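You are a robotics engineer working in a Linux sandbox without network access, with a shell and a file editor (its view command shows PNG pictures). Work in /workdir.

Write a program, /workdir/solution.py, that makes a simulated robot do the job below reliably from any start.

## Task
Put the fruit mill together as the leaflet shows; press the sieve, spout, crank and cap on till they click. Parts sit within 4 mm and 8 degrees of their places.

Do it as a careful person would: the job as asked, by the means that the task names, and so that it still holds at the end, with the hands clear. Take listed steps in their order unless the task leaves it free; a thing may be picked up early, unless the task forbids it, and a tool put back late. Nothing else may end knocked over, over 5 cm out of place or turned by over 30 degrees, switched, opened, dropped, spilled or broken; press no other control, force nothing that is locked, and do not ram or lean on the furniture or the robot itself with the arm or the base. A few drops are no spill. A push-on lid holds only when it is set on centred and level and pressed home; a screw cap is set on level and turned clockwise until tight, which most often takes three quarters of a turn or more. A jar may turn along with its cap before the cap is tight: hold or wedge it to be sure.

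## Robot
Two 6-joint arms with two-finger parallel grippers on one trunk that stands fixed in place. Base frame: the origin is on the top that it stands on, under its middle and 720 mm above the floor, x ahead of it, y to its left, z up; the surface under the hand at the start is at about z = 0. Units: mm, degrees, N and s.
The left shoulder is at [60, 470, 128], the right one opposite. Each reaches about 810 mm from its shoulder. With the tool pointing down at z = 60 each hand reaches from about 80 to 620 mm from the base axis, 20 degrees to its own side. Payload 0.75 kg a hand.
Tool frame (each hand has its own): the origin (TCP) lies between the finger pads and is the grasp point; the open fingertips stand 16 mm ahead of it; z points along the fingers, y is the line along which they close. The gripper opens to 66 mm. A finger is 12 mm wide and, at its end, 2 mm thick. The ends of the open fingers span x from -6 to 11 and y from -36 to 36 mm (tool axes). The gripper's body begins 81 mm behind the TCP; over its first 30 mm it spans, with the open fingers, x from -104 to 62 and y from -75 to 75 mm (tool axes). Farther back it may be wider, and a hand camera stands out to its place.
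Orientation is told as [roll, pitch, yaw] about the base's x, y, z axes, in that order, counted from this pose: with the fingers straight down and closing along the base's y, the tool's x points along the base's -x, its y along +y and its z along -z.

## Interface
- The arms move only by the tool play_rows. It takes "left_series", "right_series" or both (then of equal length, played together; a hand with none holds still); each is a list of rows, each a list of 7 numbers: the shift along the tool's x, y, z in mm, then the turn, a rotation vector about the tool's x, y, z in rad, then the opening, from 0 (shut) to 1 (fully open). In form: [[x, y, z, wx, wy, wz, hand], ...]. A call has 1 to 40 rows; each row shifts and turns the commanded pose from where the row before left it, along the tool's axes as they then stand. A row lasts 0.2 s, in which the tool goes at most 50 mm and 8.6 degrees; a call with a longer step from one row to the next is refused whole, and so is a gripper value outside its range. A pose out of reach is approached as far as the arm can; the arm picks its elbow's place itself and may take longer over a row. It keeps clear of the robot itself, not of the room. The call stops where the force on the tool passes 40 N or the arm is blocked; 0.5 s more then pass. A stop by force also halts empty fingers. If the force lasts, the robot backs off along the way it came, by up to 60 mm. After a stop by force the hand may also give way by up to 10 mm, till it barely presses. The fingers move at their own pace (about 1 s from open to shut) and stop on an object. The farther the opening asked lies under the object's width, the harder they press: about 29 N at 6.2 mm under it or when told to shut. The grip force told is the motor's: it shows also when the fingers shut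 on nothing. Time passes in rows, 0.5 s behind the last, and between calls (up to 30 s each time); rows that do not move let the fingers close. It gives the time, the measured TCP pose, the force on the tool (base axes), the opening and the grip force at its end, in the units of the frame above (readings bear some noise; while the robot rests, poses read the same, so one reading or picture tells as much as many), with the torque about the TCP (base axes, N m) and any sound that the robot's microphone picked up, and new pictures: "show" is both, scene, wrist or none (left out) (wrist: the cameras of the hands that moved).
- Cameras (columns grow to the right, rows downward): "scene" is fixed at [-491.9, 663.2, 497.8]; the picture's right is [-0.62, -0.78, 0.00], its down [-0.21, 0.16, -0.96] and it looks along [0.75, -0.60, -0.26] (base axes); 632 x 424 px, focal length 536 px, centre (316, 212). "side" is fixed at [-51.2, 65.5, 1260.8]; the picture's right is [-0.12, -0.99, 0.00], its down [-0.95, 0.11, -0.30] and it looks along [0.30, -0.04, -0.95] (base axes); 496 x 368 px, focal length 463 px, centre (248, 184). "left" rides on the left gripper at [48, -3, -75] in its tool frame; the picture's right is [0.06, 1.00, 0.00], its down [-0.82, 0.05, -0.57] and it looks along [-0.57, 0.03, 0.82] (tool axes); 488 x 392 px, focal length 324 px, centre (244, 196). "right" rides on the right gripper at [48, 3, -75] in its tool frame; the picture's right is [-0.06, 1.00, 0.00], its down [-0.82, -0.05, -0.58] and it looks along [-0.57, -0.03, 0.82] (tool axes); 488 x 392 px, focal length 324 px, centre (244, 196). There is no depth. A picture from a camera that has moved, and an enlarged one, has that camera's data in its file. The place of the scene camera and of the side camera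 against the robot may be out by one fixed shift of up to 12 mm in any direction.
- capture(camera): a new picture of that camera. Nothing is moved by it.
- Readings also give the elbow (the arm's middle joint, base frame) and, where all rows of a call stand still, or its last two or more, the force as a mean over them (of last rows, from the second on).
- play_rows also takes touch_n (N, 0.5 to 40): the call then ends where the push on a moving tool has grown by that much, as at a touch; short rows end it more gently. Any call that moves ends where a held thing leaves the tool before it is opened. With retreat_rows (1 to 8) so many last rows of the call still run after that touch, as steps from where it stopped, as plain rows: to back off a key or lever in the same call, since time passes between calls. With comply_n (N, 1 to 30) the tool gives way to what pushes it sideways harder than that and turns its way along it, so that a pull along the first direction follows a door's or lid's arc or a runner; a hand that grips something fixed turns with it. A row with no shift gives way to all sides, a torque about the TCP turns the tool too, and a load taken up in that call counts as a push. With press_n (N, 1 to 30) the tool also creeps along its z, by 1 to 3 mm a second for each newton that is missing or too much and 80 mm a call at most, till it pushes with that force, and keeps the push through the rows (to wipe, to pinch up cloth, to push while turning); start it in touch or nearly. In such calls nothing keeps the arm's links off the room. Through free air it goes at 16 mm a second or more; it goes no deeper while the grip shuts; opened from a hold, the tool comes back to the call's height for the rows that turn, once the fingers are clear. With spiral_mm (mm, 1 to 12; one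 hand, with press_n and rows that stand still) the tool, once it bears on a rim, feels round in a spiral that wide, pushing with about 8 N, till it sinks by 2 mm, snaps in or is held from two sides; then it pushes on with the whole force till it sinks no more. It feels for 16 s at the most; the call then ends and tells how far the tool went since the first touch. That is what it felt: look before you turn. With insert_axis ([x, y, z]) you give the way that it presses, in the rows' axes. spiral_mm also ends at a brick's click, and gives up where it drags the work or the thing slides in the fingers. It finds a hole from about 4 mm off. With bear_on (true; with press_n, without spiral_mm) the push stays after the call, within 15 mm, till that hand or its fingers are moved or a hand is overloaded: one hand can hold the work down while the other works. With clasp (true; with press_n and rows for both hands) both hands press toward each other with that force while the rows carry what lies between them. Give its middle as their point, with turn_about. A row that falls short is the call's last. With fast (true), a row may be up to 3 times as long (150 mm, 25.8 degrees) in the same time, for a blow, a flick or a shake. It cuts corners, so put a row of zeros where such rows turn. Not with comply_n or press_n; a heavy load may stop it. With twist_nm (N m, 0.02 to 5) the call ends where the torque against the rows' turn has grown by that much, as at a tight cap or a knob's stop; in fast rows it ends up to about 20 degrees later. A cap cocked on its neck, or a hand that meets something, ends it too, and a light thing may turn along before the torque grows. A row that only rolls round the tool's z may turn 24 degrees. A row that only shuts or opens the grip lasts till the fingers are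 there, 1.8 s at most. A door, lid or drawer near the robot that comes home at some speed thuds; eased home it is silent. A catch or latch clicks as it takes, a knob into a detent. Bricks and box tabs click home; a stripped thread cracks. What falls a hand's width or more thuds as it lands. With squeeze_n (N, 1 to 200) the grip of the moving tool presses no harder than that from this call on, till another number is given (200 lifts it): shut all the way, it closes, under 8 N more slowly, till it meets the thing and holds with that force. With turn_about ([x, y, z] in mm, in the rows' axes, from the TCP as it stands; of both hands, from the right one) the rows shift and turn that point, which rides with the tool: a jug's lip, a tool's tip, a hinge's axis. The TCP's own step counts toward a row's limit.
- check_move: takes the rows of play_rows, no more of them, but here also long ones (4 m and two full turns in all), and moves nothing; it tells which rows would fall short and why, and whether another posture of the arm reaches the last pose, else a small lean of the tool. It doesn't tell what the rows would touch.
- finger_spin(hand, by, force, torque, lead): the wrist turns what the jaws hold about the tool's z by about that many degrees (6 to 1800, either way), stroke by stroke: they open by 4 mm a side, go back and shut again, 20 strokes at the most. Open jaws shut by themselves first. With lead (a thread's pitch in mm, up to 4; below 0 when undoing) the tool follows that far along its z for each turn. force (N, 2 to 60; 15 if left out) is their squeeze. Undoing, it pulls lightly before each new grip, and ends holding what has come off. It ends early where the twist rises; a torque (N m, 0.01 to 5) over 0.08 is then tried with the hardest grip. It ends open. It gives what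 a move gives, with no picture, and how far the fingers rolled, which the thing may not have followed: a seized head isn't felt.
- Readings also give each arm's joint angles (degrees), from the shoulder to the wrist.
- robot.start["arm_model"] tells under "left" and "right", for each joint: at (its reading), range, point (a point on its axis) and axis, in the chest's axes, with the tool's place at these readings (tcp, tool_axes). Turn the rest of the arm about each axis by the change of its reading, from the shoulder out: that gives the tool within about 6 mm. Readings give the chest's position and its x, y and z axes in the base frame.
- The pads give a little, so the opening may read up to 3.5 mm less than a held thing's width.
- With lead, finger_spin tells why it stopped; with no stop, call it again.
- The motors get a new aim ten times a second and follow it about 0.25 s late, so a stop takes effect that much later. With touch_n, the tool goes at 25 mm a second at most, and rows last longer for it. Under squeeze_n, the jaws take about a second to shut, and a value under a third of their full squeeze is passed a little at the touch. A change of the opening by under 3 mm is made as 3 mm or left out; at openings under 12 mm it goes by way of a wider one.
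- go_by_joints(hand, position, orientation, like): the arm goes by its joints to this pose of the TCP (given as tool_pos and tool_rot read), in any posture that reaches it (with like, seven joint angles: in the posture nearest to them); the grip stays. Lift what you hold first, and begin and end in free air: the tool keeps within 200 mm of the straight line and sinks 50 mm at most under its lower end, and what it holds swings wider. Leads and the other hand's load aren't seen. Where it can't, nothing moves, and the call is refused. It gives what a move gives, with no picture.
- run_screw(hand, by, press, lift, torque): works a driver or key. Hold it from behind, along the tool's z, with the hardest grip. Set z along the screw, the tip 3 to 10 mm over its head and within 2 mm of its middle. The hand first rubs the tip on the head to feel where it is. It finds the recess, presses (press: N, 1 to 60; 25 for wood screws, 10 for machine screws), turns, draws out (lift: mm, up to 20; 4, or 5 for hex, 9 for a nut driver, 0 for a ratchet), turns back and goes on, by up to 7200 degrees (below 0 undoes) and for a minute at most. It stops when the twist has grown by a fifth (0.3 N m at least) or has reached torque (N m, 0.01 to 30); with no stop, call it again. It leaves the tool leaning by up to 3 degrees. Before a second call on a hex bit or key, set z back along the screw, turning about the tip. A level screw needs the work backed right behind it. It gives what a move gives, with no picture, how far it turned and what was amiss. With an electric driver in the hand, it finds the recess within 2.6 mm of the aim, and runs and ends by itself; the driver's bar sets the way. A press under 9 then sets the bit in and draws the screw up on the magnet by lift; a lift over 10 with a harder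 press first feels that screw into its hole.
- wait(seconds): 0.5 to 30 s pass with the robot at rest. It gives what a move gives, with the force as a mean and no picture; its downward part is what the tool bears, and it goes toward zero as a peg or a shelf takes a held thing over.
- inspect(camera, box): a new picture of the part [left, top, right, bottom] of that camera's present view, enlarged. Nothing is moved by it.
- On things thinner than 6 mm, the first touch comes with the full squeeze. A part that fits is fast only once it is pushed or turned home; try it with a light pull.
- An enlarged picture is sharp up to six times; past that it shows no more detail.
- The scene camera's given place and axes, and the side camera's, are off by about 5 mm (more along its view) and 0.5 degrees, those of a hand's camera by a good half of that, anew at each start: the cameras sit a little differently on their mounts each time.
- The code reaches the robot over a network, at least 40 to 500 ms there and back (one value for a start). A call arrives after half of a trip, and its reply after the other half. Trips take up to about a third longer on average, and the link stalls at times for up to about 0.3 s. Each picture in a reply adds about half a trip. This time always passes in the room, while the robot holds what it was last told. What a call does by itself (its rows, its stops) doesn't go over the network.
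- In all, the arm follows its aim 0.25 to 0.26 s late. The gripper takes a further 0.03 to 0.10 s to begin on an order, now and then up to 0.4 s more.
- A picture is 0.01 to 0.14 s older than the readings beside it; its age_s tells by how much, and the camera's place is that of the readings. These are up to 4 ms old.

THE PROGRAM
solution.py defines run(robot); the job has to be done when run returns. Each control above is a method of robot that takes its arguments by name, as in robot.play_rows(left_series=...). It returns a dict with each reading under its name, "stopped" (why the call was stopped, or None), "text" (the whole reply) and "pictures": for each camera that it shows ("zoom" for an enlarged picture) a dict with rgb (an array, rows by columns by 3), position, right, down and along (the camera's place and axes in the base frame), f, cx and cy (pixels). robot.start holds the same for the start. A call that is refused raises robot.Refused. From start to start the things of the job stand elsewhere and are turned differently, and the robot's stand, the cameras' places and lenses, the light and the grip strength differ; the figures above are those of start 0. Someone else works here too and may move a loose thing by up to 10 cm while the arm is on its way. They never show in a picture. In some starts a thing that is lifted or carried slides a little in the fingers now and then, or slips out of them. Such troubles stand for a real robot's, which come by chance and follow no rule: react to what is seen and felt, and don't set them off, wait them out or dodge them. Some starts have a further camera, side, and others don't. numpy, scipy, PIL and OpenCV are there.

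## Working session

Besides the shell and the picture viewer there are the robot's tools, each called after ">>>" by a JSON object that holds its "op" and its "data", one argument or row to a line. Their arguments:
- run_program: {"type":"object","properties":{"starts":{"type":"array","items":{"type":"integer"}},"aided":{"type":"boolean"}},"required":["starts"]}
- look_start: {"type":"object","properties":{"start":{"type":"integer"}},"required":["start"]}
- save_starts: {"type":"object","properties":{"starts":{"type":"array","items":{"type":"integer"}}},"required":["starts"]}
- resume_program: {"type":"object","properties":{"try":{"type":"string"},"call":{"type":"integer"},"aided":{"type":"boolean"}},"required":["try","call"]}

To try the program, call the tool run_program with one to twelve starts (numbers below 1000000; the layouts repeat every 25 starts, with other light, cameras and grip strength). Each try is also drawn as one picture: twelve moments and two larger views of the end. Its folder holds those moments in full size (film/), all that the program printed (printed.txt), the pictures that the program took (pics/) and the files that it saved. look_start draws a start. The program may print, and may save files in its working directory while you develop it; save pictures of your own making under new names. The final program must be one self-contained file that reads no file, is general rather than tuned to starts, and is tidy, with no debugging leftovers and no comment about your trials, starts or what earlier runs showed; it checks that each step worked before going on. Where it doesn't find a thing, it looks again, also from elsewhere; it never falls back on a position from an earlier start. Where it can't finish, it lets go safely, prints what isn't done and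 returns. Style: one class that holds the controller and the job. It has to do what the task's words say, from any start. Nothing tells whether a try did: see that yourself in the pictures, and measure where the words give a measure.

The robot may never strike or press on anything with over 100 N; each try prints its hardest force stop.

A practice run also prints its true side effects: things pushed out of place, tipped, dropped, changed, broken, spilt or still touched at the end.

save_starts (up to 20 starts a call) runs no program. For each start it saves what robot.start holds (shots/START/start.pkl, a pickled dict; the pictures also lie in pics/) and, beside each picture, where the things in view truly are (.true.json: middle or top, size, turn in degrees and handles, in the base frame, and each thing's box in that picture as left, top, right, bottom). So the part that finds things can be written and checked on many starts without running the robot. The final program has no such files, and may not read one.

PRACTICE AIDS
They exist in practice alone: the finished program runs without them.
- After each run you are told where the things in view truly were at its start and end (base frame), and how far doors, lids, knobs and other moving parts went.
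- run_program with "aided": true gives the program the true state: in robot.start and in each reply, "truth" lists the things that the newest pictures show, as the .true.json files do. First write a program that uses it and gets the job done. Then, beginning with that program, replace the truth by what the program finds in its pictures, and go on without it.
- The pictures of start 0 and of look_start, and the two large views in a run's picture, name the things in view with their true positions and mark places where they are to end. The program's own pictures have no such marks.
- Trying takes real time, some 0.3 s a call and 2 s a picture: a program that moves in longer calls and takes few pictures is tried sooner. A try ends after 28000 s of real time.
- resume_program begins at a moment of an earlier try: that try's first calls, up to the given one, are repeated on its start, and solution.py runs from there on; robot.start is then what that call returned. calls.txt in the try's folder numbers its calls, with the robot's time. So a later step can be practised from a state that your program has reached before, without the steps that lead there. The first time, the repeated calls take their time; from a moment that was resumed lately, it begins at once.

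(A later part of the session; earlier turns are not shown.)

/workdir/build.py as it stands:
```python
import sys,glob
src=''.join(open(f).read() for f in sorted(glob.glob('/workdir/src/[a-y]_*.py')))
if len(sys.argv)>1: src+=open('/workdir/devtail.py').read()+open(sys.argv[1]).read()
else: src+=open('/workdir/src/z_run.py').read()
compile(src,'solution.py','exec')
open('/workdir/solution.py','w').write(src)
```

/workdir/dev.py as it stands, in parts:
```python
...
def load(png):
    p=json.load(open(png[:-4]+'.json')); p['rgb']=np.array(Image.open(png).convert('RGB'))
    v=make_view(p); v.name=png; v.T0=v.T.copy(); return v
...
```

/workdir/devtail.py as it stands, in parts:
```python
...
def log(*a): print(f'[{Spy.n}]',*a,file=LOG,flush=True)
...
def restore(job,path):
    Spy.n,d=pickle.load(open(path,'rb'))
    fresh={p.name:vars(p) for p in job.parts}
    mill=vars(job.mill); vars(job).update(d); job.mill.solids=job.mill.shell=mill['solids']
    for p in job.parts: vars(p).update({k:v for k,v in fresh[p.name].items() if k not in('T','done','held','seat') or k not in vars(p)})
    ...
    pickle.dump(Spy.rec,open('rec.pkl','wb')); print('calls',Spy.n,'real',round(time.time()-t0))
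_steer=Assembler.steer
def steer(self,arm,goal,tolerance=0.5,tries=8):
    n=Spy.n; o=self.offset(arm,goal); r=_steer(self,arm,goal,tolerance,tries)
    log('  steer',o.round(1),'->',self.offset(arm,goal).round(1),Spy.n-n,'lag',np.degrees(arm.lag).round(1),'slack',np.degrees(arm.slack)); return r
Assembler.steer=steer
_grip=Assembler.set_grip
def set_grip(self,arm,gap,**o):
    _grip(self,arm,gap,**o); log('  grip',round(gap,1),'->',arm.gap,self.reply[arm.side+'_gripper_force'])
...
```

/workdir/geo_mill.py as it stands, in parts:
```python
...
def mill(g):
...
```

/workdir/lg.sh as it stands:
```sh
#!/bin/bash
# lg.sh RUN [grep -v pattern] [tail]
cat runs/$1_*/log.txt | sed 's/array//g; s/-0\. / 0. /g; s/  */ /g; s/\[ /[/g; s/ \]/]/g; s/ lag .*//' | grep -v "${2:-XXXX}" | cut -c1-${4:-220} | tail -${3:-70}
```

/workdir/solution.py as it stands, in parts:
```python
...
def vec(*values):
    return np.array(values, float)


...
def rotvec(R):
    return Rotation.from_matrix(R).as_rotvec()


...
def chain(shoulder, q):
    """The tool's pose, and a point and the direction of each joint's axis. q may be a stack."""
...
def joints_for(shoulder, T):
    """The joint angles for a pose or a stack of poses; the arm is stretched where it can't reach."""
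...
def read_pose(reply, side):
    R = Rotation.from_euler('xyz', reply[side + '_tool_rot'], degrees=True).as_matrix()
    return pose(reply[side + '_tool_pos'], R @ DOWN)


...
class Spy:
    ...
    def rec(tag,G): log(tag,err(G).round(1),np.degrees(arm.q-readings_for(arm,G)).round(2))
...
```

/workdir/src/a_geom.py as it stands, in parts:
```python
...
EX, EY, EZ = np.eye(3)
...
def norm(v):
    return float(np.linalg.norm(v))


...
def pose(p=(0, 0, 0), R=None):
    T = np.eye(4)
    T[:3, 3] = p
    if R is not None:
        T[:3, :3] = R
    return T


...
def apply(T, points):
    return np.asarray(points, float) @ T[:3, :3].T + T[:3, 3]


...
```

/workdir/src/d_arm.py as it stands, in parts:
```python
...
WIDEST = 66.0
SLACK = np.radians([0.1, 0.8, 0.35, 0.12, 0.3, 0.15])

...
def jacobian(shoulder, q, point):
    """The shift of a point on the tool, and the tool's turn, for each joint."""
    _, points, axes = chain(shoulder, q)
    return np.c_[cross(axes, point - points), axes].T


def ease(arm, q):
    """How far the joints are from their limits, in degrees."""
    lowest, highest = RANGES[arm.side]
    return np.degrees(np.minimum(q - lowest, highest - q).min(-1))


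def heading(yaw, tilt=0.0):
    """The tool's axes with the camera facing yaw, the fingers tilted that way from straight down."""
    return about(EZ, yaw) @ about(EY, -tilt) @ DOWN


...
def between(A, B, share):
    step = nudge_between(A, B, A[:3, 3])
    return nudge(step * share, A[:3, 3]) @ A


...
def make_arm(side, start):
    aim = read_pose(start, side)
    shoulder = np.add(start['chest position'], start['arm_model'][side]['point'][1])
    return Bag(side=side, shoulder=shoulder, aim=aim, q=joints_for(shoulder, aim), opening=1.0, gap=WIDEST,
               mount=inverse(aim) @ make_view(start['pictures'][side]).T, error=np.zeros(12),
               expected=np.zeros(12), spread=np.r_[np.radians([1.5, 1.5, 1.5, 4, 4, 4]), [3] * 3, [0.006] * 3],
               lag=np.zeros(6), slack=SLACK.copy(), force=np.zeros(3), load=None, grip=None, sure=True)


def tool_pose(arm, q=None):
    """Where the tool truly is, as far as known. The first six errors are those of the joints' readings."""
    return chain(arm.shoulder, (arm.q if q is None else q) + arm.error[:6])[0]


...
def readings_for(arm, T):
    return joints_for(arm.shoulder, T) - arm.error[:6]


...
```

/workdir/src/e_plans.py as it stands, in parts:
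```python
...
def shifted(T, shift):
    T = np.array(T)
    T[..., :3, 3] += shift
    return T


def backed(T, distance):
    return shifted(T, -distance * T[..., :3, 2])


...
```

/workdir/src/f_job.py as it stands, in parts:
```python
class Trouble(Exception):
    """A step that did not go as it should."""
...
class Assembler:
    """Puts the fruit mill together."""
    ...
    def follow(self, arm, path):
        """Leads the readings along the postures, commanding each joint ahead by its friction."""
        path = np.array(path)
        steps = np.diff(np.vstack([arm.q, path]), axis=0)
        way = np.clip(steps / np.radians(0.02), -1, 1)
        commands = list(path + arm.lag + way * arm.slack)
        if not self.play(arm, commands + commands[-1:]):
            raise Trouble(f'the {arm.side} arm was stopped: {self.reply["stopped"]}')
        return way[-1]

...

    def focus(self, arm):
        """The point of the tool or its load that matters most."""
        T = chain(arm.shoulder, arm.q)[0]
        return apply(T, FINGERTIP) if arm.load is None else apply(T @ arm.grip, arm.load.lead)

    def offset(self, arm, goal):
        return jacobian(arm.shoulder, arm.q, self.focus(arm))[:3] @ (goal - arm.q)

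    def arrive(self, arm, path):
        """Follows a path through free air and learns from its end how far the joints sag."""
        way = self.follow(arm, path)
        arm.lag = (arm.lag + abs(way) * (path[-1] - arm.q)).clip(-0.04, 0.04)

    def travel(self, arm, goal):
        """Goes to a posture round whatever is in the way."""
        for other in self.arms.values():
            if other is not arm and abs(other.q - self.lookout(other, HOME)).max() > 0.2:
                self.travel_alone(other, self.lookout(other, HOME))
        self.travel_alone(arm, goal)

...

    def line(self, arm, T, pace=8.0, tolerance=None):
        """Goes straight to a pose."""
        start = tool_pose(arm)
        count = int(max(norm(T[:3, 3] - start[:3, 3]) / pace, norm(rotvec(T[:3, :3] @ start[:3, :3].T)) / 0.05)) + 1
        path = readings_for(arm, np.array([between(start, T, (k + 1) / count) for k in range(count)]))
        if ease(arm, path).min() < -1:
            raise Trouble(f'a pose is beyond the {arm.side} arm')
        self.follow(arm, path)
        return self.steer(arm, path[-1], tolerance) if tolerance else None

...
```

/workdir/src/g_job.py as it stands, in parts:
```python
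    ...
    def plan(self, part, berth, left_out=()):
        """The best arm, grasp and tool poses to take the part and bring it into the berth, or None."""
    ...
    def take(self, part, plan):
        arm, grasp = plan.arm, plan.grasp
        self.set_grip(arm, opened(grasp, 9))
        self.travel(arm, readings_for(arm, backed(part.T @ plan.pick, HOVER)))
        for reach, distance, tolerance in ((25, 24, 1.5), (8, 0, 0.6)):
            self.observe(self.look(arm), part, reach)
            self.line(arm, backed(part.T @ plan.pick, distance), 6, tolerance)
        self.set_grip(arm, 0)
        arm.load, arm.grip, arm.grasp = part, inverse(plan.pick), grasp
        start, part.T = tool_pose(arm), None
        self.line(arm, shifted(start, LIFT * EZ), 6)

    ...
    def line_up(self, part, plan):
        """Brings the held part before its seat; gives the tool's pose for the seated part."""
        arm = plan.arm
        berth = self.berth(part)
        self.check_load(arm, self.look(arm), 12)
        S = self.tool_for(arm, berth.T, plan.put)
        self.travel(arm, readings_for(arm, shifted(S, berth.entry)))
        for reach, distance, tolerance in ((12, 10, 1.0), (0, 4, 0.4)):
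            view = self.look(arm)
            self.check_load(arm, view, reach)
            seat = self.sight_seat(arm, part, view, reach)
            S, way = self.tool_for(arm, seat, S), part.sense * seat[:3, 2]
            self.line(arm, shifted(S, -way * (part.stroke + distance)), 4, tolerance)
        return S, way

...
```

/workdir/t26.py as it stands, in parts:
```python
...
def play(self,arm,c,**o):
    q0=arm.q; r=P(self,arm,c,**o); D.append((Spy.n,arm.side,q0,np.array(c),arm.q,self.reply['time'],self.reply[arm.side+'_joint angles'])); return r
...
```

```bash
cd /workdir && cat > /tmp/p.py <<'E'
import os,sys; sys.path.insert(0,'/workdir'); os.chdir('/tmp'); exec(open('/workdir/solution.py').read())
sh=vec(60,-470,128)
for run in ('022','023'):
    R=pickle.load(open(f'/workdir/runs/{run}_start4/rec.pkl','rb'))
    d=np.array([np.degrees(joints_for(sh,read_pose(r[3],'right')))-np.delete(r[3]['right_joint angles'],2) for r in R if 'right_tool_pos' in r[3]])
    print(d.mean(0),d.std(0))
D=pickle.load(open('/workdir/runs/022_start4/D.pkl','rb')); R=pickle.load(open('/workdir/runs/022_start4/rec.pkl','rb'))[-len(D):]
q0=joints_for(sh,read_pose(R[0][3],'right'))-np.radians(D[0][2]); T0=chain(sh,q0)[0]
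for d,r in list(zip(D,R))[9:50]:
    C=chain(sh,q0+np.radians(d[1]))[0]; T=read_pose(r[3],'right')
    print((C[:3,3]-T0[:3,3]).round(1),np.degrees(rotvec(C[:3,:3]@T0[:3,:3].T)).round(2)[2],(T[:3,3]-T0[:3,3]).round(1),np.degrees(rotvec(T[:3,:3]@T0[:3,:3].T)).round(1))
E
python3 /tmp/p.py | sed 's/  */ /g'; sed -n 200,203p runs/022_start4/calls.txt | cut -c1-400
```

```text
[-0.01 -0.08 0.11 0.07 -0.02 0.01] [0.03 0.04 0.05 0.04 0.05 0.04]
[-0.01 -0.08 0.11 0.05 -0.03 0.02] [0.04 0.04 0.04 0.04 0.06 0.05]
[0. 0. 0.] 0.0 [ 0.7 -1.2 0.6] [ 0.1 0. -0.2]
[-0.1 0.3 0. ] 0.05 [ 0.7 -1.2 0.7] [ 0.1 0. -0.2]
[-0.3 0.5 0. ] 0.1 [ 0.8 -1.2 0.7] [ 0.1 -0.1 -0.2]
[-0.4 0.8 0. ] 0.15 [ 0.8 -1.2 0.8] [ 0.1 -0.1 -0.2]
[-0.6 1. 0. ] 0.2 [ 0.7 -1.1 0.8] [ 0.1 0. -0.3]
[-0.7 1.3 0. ] 0.25 [ 0.7 -1.1 0.8] [ 0.1 0. -0.3]
[-0.9 1.5 0. ] 0.3 [ 0.8 -1. 1. ] [ 0.1 -0.1 -0.3]
[-1. 1.8 0. ] 0.35 [-0. -0.7 1. ] [-0. 0. -0.1]
[-1.2 2.1 0. ] 0.4 [-0.8 0.4 1.2] [-0. 0. 0.1]
[-1.3 2.3 0. ] 0.45 [-0.7 0.5 1.4] [-0. 0. 0.2]
[-1.4 2.6 0. ] 0.5 [-0.7 0.6 1.5] [-0. 0. 0.2]
[-1.3 2.3 0. ] 0.45 [-0.6 0.6 1.6] [-0. 0. 0.2]
[-1.2 2.1 0. ] 0.4 [-0.6 0.6 1.7] [ 0. -0.1 0.2]
[-1. 1.8 0. ] 0.35 [-0.5 0.7 2. ] [-0. 0. 0.2]
[-0.9 1.5 0. ] 0.3 [-0. -0.1 2.2] [ 0. -0.1 0.2]
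[-0.7 1.3 0. ] 0.25 [ 0.1 -0.1 2.4] [ 0. -0.1 0.2]
[-0.6 1. 0. ] 0.2 [ 0.2 -0.1 2.5] [ 0. -0.2 0.1]
[-0.4 0.8 0. ] 0.15 [ 0.3 -0.1 2.7] [ 0. -0.2 0.1]
[-0.3 0.5 0. ] 0.1 [ 1.4 -1.2 3. ] [ 0.2 -0.2 -0.2]
[-0.1 0.3 0. ] 0.05 [ 1.5 -1.5 2.9] [ 0.2 -0.2 -0.2]
[0. 0. 0.] 0.0 [ 1.5 -1.5 2.9] [ 0.2 -0.2 -0.2]
[ 0.1 -0.3 0. ] -0.05 [ 1.5 -1.5 2.9] [ 0.2 -0.2 -0.2]
[ 0.3 -0.5 0. ] -0.1 [ 1.5 -1.5 2.9] [ 0.2 -0.2 -0.2]
[ 0.4 -0.8 0. ] -0.15 [ 1.6 -1.5 2.9] [ 0.2 -0.3 -0.2]
[ 0.6 -1. 0. ] -0.2 [ 1.6 -1.5 2.9] [ 0.2 -0.3 -0.2]
[ 0.7 -1.3 0. ] -0.25 [ 1.6 -1.5 3. ] [ 0.2 -0.1 -0.5]
[ 0.9 -1.5 0. ] -0.3 [ 1.7 -1.5 3.1] [ 0.2 -0.1 -0.5]
[ 1. -1.8 0. ] -0.35 [ 1.7 -1.5 3.1] [ 0.2 -0.1 -0.5]
[ 1.1 -2.1 0. ] -0.4 [ 2.1 -2.9 3.3] [ 0.1 0. -0.7]
[ 1.3 -2.3 0. ] -0.45 [ 2.2 -3. 3.3] [ 0.1 0. -0.7]
[ 1.4 -2.6 0. ] -0.5 [ 2.2 -3. 3.4] [ 0.1 0. -0.7]
[ 1.3 -2.3 0. ] -0.45 [ 2.2 -3.1 3.5] [ 0.1 0. -0.7]
[ 1.1 -2.1 0. ] -0.4 [ 2.3 -3.1 3.5] [ 0.1 0. -0.7]
[ 1. -1.8 0. ] -0.35 [ 2.3 -3.1 3.6] [ 0.1 0. -0.7]
[ 0.9 -1.5 0. ] -0.3 [ 2.3 -3.1 3.6] [ 0.1 0. -0.7]
[ 0.7 -1.3 0. ] -0.25 [ 2.4 -3.2 3.7] [ 0.1 0. -0.7]
[ 0.6 -1. 0. ] -0.2 [ 2.4 -3.1 3.7] [ 0.1 -0.1 -0.7]
[ 0.4 -0.8 0. ] -0.15 [ 2.2 -2.6 3.8] [ 0.2 -0.1 -0.6]
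[ 0.3 -0.5 0. ] -0.1 [ 1.9 -2.1 3.8] [ 0.2 -0.1 -0.5]
[ 0.1 -0.3 0. ] -0.05 [ 1.9 -2. 3.8] [ 0.2 -0.1 -0.5]
[0. 0. 0.] 0.0 [ 1.9 -2. 3.8] [ 0.1 -0.1 -0.5]
200 311.5 s play_rows
201 312.3 s play_rows
202 313.1 s play_rows
203 313.9 s play_rows
```

```bash
cd /workdir && cat > x7.py <<'E'
def main(job):
    restore(job,'/workdir/runs/019_start4/ck_auger.pkl')
    arm=job.arms['right']; D={}
    T=pose(apply(job.mill.T,vec(80,0,190)),heading(90,25))
    job.travel(arm,readings_for(arm,T)); q0=arm.q.copy(); c0=q0+arm.lag; E=np.radians(np.eye(6))
    def sweep(tag,d,n,shake=0,**o):
        out=[]
        for k in list(range(1,n))+list(range(n,-n,-1))+list(range(-n,1)):
            c=c0+k*d
            job.play(arm,[c+shake*E[5],c] if shake else [c],**o); out.append(np.r_[np.degrees(c-c0),np.degrees(arm.q-q0)])
        D[tag]=np.array(out)
    sweep('0 shake',0.06*E[0],8,1.5)
    sweep('5 plain',0.12*E[5],8)
    sweep('0 trans',0.06*(E[0]+E[5]),8)
    sweep('0 touch',0.06*E[0],8,touch_n=35)
    sweep('4 shake',0.08*E[4],8,1.5)
    sweep('2 shake',0.1*E[2],8,1.5)
    sweep('1 shake',0.2*E[1],8,1.5)
    pickle.dump(D,open('D.pkl','wb'))
E
python3 build.py x7.py; cat > plot_sweeps.py <<'E'
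import pickle,numpy as np,cv2,sys,glob
np.set_printoptions(precision=2,suppress=True,linewidth=200)
D=pickle.load(open(glob.glob(f'runs/{sys.argv[1]}_*')[0]+'/D.pkl','rb'))
im=np.full((440,200*len(D),3),255,np.uint8)
for i,(tag,a) in enumerate(D.items()):
    j=int(tag[0]); c=a[:,j]; q=a[:,6+j]; q=q-q.mean(); s=90/abs(c).max()
    P=np.c_[100+200*i+c*s,120-q*s].astype(np.int32)
    cv2.line(im,(10+200*i,210),(190+200*i,30),(200,200,200)); cv2.polylines(im,[P],False,(255,0,0)); [cv2.circle(im,tuple(map(int,p)),2,(0,0,255),-1) for p in P]
    cv2.putText(im,f'{tag} {abs(c).max():.2f}',(200*i+10,15),0,0.5,(0,0,0))
    for k in range(6): cv2.polylines(im,[np.c_[200*i+np.arange(len(a))*190/len(a),245+35*k-40*(a[:,6+k]-a[:,6+k].mean())].astype(np.int32)],False,(0,0,0))
cv2.imwrite('pics/m.png',im)
E
```

```text
(no output)
```

>>> {"op": "resume_program", "data": {
  "try": "019_start4",
  "call": 184
}}

```text
start 4: the program ran to its end; ended at 508 s after 225 calls; force stops 0; side effects: none; picture: runs/024_start4/film.png
truly, at the start (base frame, mm): pulp bowl middle [256.0, -447.0, 24.0], turned 40.0 degrees; peel cup middle [472.0, -374.0, 26.0], turned -40.0 degrees; auger middle [228.0, 12.0, 40.0], turned -100.0 degrees; mill seal middle [404.0, 73.0, 40.0], turned -17.0 degrees; brass collar middle [385.0, 19.0, 40.0], turned -129.0 degrees; hopper middle [206.0, -304.0, 37.0], turned -111.0 degrees; pusher middle [490.0, -277.0, 49.0], turned 127.0 degrees; cone sieve middle [312.0, 56.0, 40.0], turned 84.0 degrees; peel spout middle [304.0, -45.0, 40.0], turned 84.0 degrees; crank middle [431.0, -59.0, 41.0], turned -4.0 degrees; crank cap middle [465.0, 23.0, 40.0], turned 89.0 degrees; leaflet middle [634.0, 502.0, 133.0], turned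 -90.0 degrees; press handle middle [415.0, 312.0, 17.0], turned -90.0 degrees; hopper holder middle [425.0, -505.0, 11.0], turned -90.0 degrees; drain disc middle [330.0, 322.0, 13.0], turned -90.0 degrees; washer middle [245.0, 332.0, 19.0], turned -90.0 degrees
truly, at the end (base frame, mm): pulp bowl middle [356.0, -266.0, 32.0], turned 93.0 degrees; peel cup middle [357.0, -343.0, 34.0], turned -50.0 degrees; auger middle [355.0, -205.0, 104.0], turned -94.0 degrees; mill seal middle [404.0, 73.0, 40.0], turned -103.0 degrees; brass collar middle [385.0, 19.0, 40.0], turned -92.0 degrees; hopper middle [206.0, -304.0, 37.0], turned -111.0 degrees; pusher middle [490.0, -277.0, 49.0], turned 127.0 degrees; cone sieve middle [312.0, 56.0, 40.0], turned 86.0 degrees; peel spout middle [304.0, -45.0, 40.0], turned 86.0 degrees; crank middle [431.0, -59.0, 41.0], turned -4.0 degrees; crank cap middle [465.0, 23.0, 40.0], turned 85.0 degrees; leaflet middle [634.0, -210.0, 133.0], turned -90.0 degrees; hopper holder middle [425.0, -505.0, 11.0], turned -90.0 degrees; drying rack middle [356.0, 2.0, 17.0], turned -94.0 degrees; washer middle [245.0, 332.0, 19.0], turned -90.0 degrees; drain disc middle [330.0, 322.0, 13.0], turned -90.0 degrees
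calls 409 real 65
```

```bash
cd /workdir && python3 plot_sweeps.py 024
```

```text
(no output)
```

View /workdir/pics/m.png

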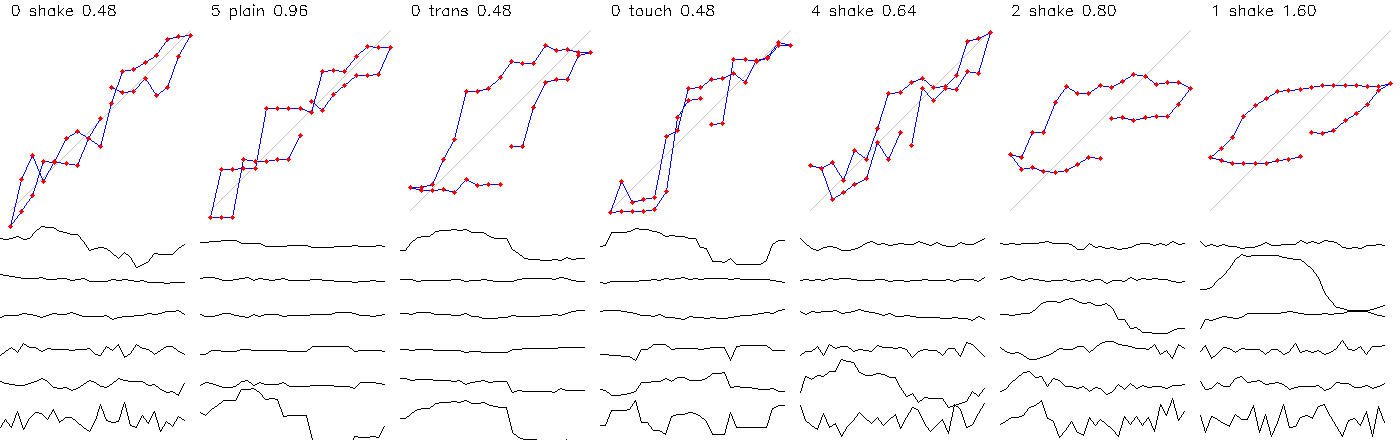

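```bash
cd /workdir && python3 - <<'E'
import re
s=open('src/f_job.py').read()
a=s.index("    def steer(self"); b=s.index("    def focus(self")
s=s[:a]+s[b:]
s=s.replace("commands = list(path + arm.lag + way * arm.slack)","commands = list(path + arm.lag + way * SLACK)")
s=s.replace('''    def arrive(self, arm, path):
        """Follows a path through free air and learns from its end how far the joints sag."""
        way = self.follow(arm, path)
        arm.lag = (arm.lag + abs(way) * (path[-1] - arm.q)).clip(-0.04, 0.04)
''','''    def arrive(self, arm, path, gain=1.0):
        """Follows a path through free air and learns from its end how far the joints sag."""
        self.follow(arm, path)
        arm.lag = (arm.lag + gain * (path[-1] - arm.q)).clip(-0.04, 0.04)
''')
a=s.index("    def line(self"); b=s.index("    def set_grip(self")
s=s[:a]+'''    def straight(self, arm, T, pace):
        """Postures on the straight way to a pose."""
        start = tool_pose(arm)
        count = int(max(norm(T[:3, 3] - start[:3, 3]) / pace, norm(rotvec(T[:3, :3] @ start[:3, :3].T)) / 0.05)) + 1
        path = readings_for(arm, np.array([between(start, T, (k + 1) / count) for k in range(count)]))
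        if ease(arm, path).min() < -1:
            raise Trouble(f'a pose is beyond the {arm.side} arm')
        return list(path)

    def line(self, arm, T, pace=6.0):
        self.follow(arm, self.straight(arm, T, pace))

    def approach(self, arm, T, way, tolerance, tries=5):
        """Comes up to a pose, always from the same side so that friction acts alike, till it is met."""
        goal, start = readings_for(arm, T), shifted(T, -7 * way)
        lead = goal - readings_for(arm, start)
        lead[1:3] = np.copysign(np.maximum(abs(lead[1:3]), 0.005), lead[1:3])
        for k in range(tries):
            path = self.straight(arm, start, 4)[:-1] + [goal - share * lead for share in (1, 0.7, 0.4, 0.15, 0)]
            self.arrive(arm, path, 0.6 if k else 0.9)
            if norm(self.offset(arm, goal)) < tolerance:
                break

'''+s[b:]
open('src/f_job.py','w').write(s)
s=open('src/d_arm.py').read()
s=s.replace("SLACK = np.radians([0.1, 0.8, 0.35, 0.12, 0.3, 0.15])","SLACK = np.radians([0.05, 0.8, 0.4, 0.05, 0.1, 0])").replace(" slack=SLACK.copy(),","")
open('src/d_arm.py','w').write(s)
s=open('src/g_job.py').read()
s=s.replace("self.line(arm, backed(part.T @ plan.pick, distance), 6, tolerance)","G = part.T @ plan.pick\n            self.approach(arm, backed(G, distance), G[:3, 2], tolerance)")
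s=s.replace("self.line(arm, shifted(S, -way * (part.stroke + distance)), 4, tolerance)","self.approach(arm, shifted(S, -way * (part.stroke + distance)), way, tolerance)")
open('src/g_job.py','w').write(s)
s=open('devtail.py').read()
a=s.index("_steer=Assembler.steer"); b=s.index("_grip=Assembler.set_grip")
s=s[:a]+'''_approach=Assembler.approach; _arrive=Assembler.arrive; MISS=[]
def arrive(self,arm,path,gain=1.0):
    _arrive(self,arm,path,gain); MISS.append(self.offset(arm,path[-1]))
def approach(self,arm,T,way,*a,**k):
    MISS.clear(); _approach(self,arm,T,way,*a,**k)
    log('  approach',' '.join(f'{norm(m-way*(m@way)):.1f}/{m@way:.1f}' for m in MISS))
Assembler.approach=approach; Assembler.arrive=arrive
'''+s[b:]
open('devtail.py','w').write(s)
E
cat > x7.py <<'E'
def main(job):
    restore(job,'/workdir/runs/019_start4/ck_auger.pkl')
    arm=job.arms['right']; D=[]
    T=pose(apply(job.mill.T,vec(8.1,0,154)),heading(90,0))
    job.set_grip(arm,60); job.travel(arm,readings_for(arm,backed(T,50)))
    for k in range(3): job.approach(arm,backed(T,30+k),-EZ,0.1)
    for k in range(3): job.approach(arm,shifted(T,vec(k,0,30)),-EY,0.1)
    job.approach(arm,backed(T,24),-EZ,1); job.approach(arm,T,-EZ,0.6); job.play(arm,[arm.q+arm.lag]); job.set_grip(arm,0)
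    q0=arm.q.copy(); c0=q0+arm.lag; E=np.radians(np.eye(6))
    for j,top in ((0,1.5),(1,2.0),(2,1.2),(3,2),(4,2)):
        for k in (0.33,0.67,1,0.5,0,-0.33,-0.67,-1,-0.5,0):
            c=c0+E[j]*top*k; job.play(arm,[c]*3); r=job.reply
            J=jacobian(arm.shoulder,arm.q,chain(arm.shoulder,arm.q)[0][:3,3]); tau=J.T@np.r_[arm.force,1000*np.array(r['right_torque'])]/1000
            if k in (0.67,1,-0.67,-1): log(j,round(top*k,1),'e',np.degrees(c-arm.q-arm.lag).round(1),'tau',(-tau).round(1),'F',arm.force.round(0),'moved',job.offset(arm,q0).round(1))
            D.append((c-arm.q-arm.lag,tau))
    pickle.dump(D,open('D.pkl','wb'))
    job.set_grip(arm,60); job.line(arm,backed(T,50))
E
python3 build.py x7.py
```

```text
(no output)
```

>>> {"op": "resume_program", "data": {
  "try": "019_start4",
  "call": 184
}}

```text
start 4: the program ran to its end; ended at 449 s after 94 calls; force stops 0; side effects: none; picture: runs/025_start4/film.png
truly, at the start (base frame, mm): pulp bowl middle [256.0, -447.0, 24.0], turned 40.0 degrees; peel cup middle [472.0, -374.0, 26.0], turned -40.0 degrees; auger middle [228.0, 12.0, 40.0], turned -100.0 degrees; mill seal middle [404.0, 73.0, 40.0], turned -17.0 degrees; brass collar middle [385.0, 19.0, 40.0], turned -129.0 degrees; hopper middle [206.0, -304.0, 37.0], turned -111.0 degrees; pusher middle [490.0, -277.0, 49.0], turned 127.0 degrees; cone sieve middle [312.0, 56.0, 40.0], turned 84.0 degrees; peel spout middle [304.0, -45.0, 40.0], turned 84.0 degrees; crank middle [431.0, -59.0, 41.0], turned -4.0 degrees; crank cap middle [465.0, 23.0, 40.0], turned 89.0 degrees; leaflet middle [634.0, 502.0, 133.0], turned -90.0 degrees; press handle middle [415.0, 312.0, 17.0], turned -90.0 degrees; hopper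 holder middle [425.0, -505.0, 11.0], turned -90.0 degrees; drain disc middle [330.0, 322.0, 13.0], turned -90.0 degrees; washer middle [245.0, 332.0, 19.0], turned -90.0 degrees
truly, at the end (base frame, mm): pulp bowl middle [356.0, -266.0, 32.0], turned 93.0 degrees; peel cup middle [357.0, -343.0, 34.0], turned -50.0 degrees; auger middle [355.0, -205.0, 104.0], turned -94.0 degrees; mill seal middle [404.0, 73.0, 40.0], turned -103.0 degrees; brass collar middle [385.0, 19.0, 40.0], turned -92.0 degrees; hopper middle [206.0, -304.0, 37.0], turned -111.0 degrees; pusher middle [490.0, -277.0, 49.0], turned 127.0 degrees; cone sieve middle [312.0, 56.0, 40.0], turned 86.0 degrees; peel spout middle [304.0, -45.0, 40.0], turned 86.0 degrees; crank middle [431.0, -59.0, 41.0], turned -4.0 degrees; crank cap middle [465.0, 23.0, 40.0], turned 85.0 degrees; drying rack middle [356.0, 2.0, 17.0], turned -94.0 degrees; leaflet middle [634.0, -210.0, 133.0], turned -90.0 degrees; washer middle [245.0, 332.0, 19.0], turned -90.0 degrees; drain disc middle [330.0, 322.0, 13.0], turned -90.0 degrees; spindle middle [335.0, 207.0, 65.0], turned -90.0 degrees
calls 278 real 50
```

```bash
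cd /workdir && ./lg.sh 025
```

```text
[185] grip 60 -> 59.6 0.1
[191] approach 1.3/2.2 0.9/-1.6 0.3/-0.4 1.1/-0.1 1.2/-2.0
[196] approach 0.8/1.0 1.6/-0.9 0.6/1.9 2.3/-2.2 1.4/-1.8
[201] approach 1.6/2.5 0.7/-1.1 0.5/0.2 0.0/1.1 0.3/0.6
[206] approach 4.6/1.3 0.3/0.3 0.7/-0.0 1.5/-0.1 1.0/-0.4
[211] approach 1.4/0.4 0.4/-0.6 0.6/-0.1 0.9/1.0 2.2/0.3
[216] approach 2.0/-0.1 0.8/-0.7 2.8/1.2 0.4/1.0 1.0/-1.3
[219] approach 2.2/-1.6 0.4/4.1 0.4/0.9
[224] approach 0.5/1.1 0.8/-0.6 1.3/-0.6 0.3/0.9 0.9/0.3
[226] grip 0 -> 40.5 29.5
[228] 0 1.0 e [1. 0.1 -0.1 0.1 0.1 -0.1] tau [2.3 2.1 3.7 0.5 0.7 -0.1] F [10. 2. 8.] moved [0.1 0.5 0.2]
[229] 0 1.5 e [1.5 0.1 -0.1 0.1 0.1 -0.1] tau [2.7 1. 2.9 0.5 0.8 -0.2] F [11. 2. 5.] moved [0.1 0.4 0.2]
[233] 0 -1.0 e [-0.9 0.1 -0.2 -0.2 0.2 0.2] tau [-2.7 0.9 -0.4 -0.8 -0.2 0.] F [-8. 2. 0.] moved [0. 0.4 0.2]
[234] 0 -1.5 e [-1.3 0.1 -0.2 -0.3 0.2 0.3] tau [-3.1 0.1 0.2 -0.8 0.3 0.2] F [-5. 5. -1.] moved [-0.1 0.4 0.2]
[238] 1 1.3 e [0.2 1.5 -0.3 -0.3 0.2 0.3] tau [0.5 3. 1.8 -0.4 -0.8 0.] F [0. -2. 9.] moved [0. 0.4 0.3]
[239] 1 2.0 e [0.2 2.1 -0.3 -0.3 0.2 0.3] tau [0.7 6. 3.1 -0.2 -1.4 0.] F [-2. -4. 16.] moved [0. 0.4 0.3]
[243] 1 -1.3 e [0.1 -1.2 -0.3 -0.2 0.2 0.] tau [0.6 -4.1 -1.2 -0.2 0.6 0.1] F [6. 4. -8.] moved [0.1 0.4 0.1]
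[244] 1 -2.0 e [0.2 -1.7 -0.4 -0.2 0.5 0.2] tau [0.7 -2.5 3.1 -0.4 2.7 -0.1] F [14. 12. -2.] moved [0.1 0.4 0.1]
[248] 2 0.8 e [0.2 0.5 0.1 -0.3 0.9 0.2] tau [0.6 3. 6.5 -0.4 2.3 0.] F [13. 10. 11.] moved [-0.1 0.4 0.3]
[249] 2 1.2 e [0.2 0.5 0.5 -0.3 0.9 0.2] tau [-0.2 2. 6.2 -0.6 2.7 0.] F [13. 13. 8.] moved [-0.1 0.4 0.3]
[253] 2 -0.8 e [0. 0.3 -1.3 0.1 0.5 -0.1] tau [0.2 -1.8 -4.2 0.2 -1.5 -0.2] F [-8. -8. -7.] moved [0. 0.4 0.2]
[254] 2 -1.2 e [0. 0.2 -1.5 0.1 0.3 -0.1] tau [0.2 -3.5 -7.1 0.4 -2.7 -0.2] F [-12. -12. -11.] moved [0.1 0.5 0.2]
[258] 3 1.3 e [0.2 0.2 -0.3 1. 0.3 0.2] tau [0.9 2.4 2.6 1.1 0.6 0.1] F [4. 0. 6.] moved [0. 0.4 0.3]
[259] 3 2 e [0.3 0.2 -0.3 1.5 0.3 0.3] tau [1.1 1. 0.5 1.3 0. 0.1] F [1. -3. 2.] moved [0.1 0.4 0.2]
[263] 3 -1.3 e [0. 0.2 -0.3 -1.3 0.4 -0.2] tau [-0.1 -0.6 0.3 -1.1 -0.2 -0.2] F [2. 3. 1.] moved [0.1 0.5 0.3]
[264] 3 -2 e [-0.2 0.2 -0.3 -1.6 0.3 -0.4] tau [-0.5 -0.9 -1.2 -1.3 -0.7 -0.2] F [-2. 0. -1.] moved [0. 0.6 0.4]
[268] 4 1.3 e [-0.1 0.2 -0.4 0.4 1.7 -0.4] tau [0. -0.6 0.8 0.2 1.5 -0.1] F [2. 3. -3.] moved [0. 0.5 0.3]
[269] 4 2 e [-0.2 0.2 -0.3 0.4 2.3 -0.4] tau [0. -0.8 1.8 0. 2.4 -0.1] F [6. 6. -4.] moved [0. 0.6 0.3]
[273] 4 -1.3 e [0. 0.2 -0.3 0.1 -1. -0.1] tau [-0.4 2.3 -0.9 0.1 -2.1 -0.1] F [-8. -6. 6.] moved [0. 0.5 0.4]
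[274] 4 -2 e [0. 0.2 -0.4 0.1 -1.6 -0.1] tau [0. 0.9 -4.2 0.1 -3.7 0.] F [-13. -12. 2.] moved [0.1 0.5 0.4]
[277] grip 60 -> 59.5 0.0
```

```bash
cd /workdir && cat > x7.py <<'E'
def main(job):
    restore(job,'/workdir/runs/019_start4/ck_auger.pkl')
    arm=job.arms['right']; E=np.radians(np.eye(6))
    T=pose(apply(job.mill.T,vec(70,0,190)),heading(90,25)); job.travel(arm,readings_for(arm,T)); goal=readings_for(arm,T)
    for way in (EY,-EZ):
        for tag,run,shares,tail in (('plain',7,(1,.7,.4,.15,0),[0]),('shake',7,(1,.7,.4,.15,0),[1.5,0]),('shake2',7,(1,.7,.4,.15,0),[3,0,0,0]),('slow',10,np.linspace(1,0,11),[0]),('still',7,(1,.7,.4,.15,0),[0]*6),('jump',7,(1,1,1,0),[0]*2)):
            lead=goal-readings_for(arm,shifted(T,-run*way)); lead[1:3]=np.copysign(np.maximum(abs(lead[1:3]),0.005),lead[1:3]); s=np.sign(lead)*SLACK; out=[]
            for k in range(9):
                job.play(arm,[goal-lead+arm.lag-s]*2+[goal-h*lead+arm.lag+s*(h<1)-s*(h==1) for h in shares]+[goal+arm.lag+s+E[5]*t for t in tail])
                out.append(np.r_[job.offset(arm,goal),np.degrees(goal-arm.q)])
            out=np.array(out[1:]); log(way,tag,'mean',out.mean(0)[:3].round(1),'sd',out.std(0)[:3].round(2),out.std(0)[3:].round(2))
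E
python3 build.py x7.py
```

```text
(no output)
```

>>> {"op": "resume_program", "data": {
  "try": "019_start4",
  "call": 184
}}

```text
start 4: the program ran to its end; ended at 592 s after 109 calls; force stops 0; side effects: none; picture: runs/026_start4/film.png
truly, at the start (base frame, mm): pulp bowl middle [256.0, -447.0, 24.0], turned 40.0 degrees; peel cup middle [472.0, -374.0, 26.0], turned -40.0 degrees; auger middle [228.0, 12.0, 40.0], turned -100.0 degrees; mill seal middle [404.0, 73.0, 40.0], turned -17.0 degrees; brass collar middle [385.0, 19.0, 40.0], turned -129.0 degrees; hopper middle [206.0, -304.0, 37.0], turned -111.0 degrees; pusher middle [490.0, -277.0, 49.0], turned 127.0 degrees; cone sieve middle [312.0, 56.0, 40.0], turned 84.0 degrees; peel spout middle [304.0, -45.0, 40.0], turned 84.0 degrees; crank middle [431.0, -59.0, 41.0], turned -4.0 degrees; crank cap middle [465.0, 23.0, 40.0], turned 89.0 degrees; leaflet middle [634.0, 502.0, 133.0], turned -90.0 degrees; press handle middle [415.0, 312.0, 17.0], turned -90.0 degrees; hopper holder middle [425.0, -505.0, 11.0], turned -90.0 degrees; drain disc middle [330.0, 322.0, 13.0], turned -90.0 degrees; washer middle [245.0, 332.0, 19.0], turned -90.0 degrees
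truly, at the end (base frame, mm): pulp bowl middle [356.0, -266.0, 32.0], turned 93.0 degrees; peel cup middle [357.0, -343.0, 34.0], turned -50.0 degrees; auger middle [355.0, -205.0, 104.0], turned -94.0 degrees; mill seal middle [404.0, 73.0, 40.0], turned -103.0 degrees; brass collar middle [385.0, 19.0, 40.0], turned -92.0 degrees; hopper middle [206.0, -304.0, 37.0], turned -111.0 degrees; pusher middle [490.0, -277.0, 49.0], turned 127.0 degrees; cone sieve middle [312.0, 56.0, 40.0], turned 86.0 degrees; peel spout middle [304.0, -45.0, 40.0], turned 86.0 degrees; crank middle [431.0, -59.0, 41.0], turned -4.0 degrees; crank cap middle [465.0, 23.0, 40.0], turned 85.0 degrees; leaflet middle [634.0, -210.0, 133.0], turned -90.0 degrees; drying rack middle [356.0, 2.0, 17.0], turned -94.0 degrees; hopper holder middle [425.0, -505.0, 11.0], turned -90.0 degrees; washer middle [245.0, 332.0, 19.0], turned -90.0 degrees; drain disc middle [330.0, 322.0, 13.0], turned -90.0 degrees
calls 293 real 68
```

```bash
cd /workdir && ./lg.sh 026
```

```text
[194] [0. 1. 0.] plain mean [-1.2 1.5 -2.2] sd [0.54 0.69 0.7] [0.1 0.13 0.18 0.08 0.13 0.23]
[203] [0. 1. 0.] shake mean [-2.5 0.6 -1.9] sd [0.47 0.47 0.44] [0.09 0.05 0.1 0.07 0.08 0.26]
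[212] [0. 1. 0.] shake2 mean [-2.6 0.9 -1.7] sd [0.47 0.49 0.46] [0.08 0.07 0.05 0.07 0.13 0.12]
[221] [0. 1. 0.] slow mean [-2.2 -0.4 0.1] sd [0.54 0.89 0.79] [0.09 0.18 0.09 0.12 0.15 0.1]
[230] [0. 1. 0.] still mean [-3.7 -2. 1.1] sd [0.76 0.58 0.48] [0.1 0.12 0.18 0.08 0.08 0.25]
[239] [0. 1. 0.] jump mean [-3.5 -1.6 1.7] sd [0.67 0.51 0.78] [0.12 0.09 0.16 0.09 0.15 0.25]
[248] [0. 0. -1.] plain mean [-3. -1.9 1.3] sd [0.46 0.43 0.89] [0.07 0.12 0.17 0.11 0.2 0.23]
[257] [0. 0. -1.] shake mean [-3.2 -2.4 2.8] sd [0.65 0.44 0.53] [0.08 0.09 0.14 0.06 0.07 0.09]
[266] [0. 0. -1.] shake2 mean [-3. -2.6 2.9] sd [0.48 0.61 0.62] [0.09 0.09 0.09 0.05 0.15 0.16]
[275] [0. 0. -1.] slow mean [-1.5 -1.4 3.] sd [0.89 0.72 0.64] [0.09 0.16 0.21 0.09 0.25 0.25]
[284] [0. 0. -1.] still mean [-0.6 -1. 4.4] sd [0.44 0.88 1.03] [0.15 0.13 0.15 0.09 0.09 0.24]
[293] [0. 0. -1.] jump mean [-0.6 -0.5 4.2] sd [1.25 0.46 0.72] [0.15 0.16 0.15 0.13 0.12 0.3]
```

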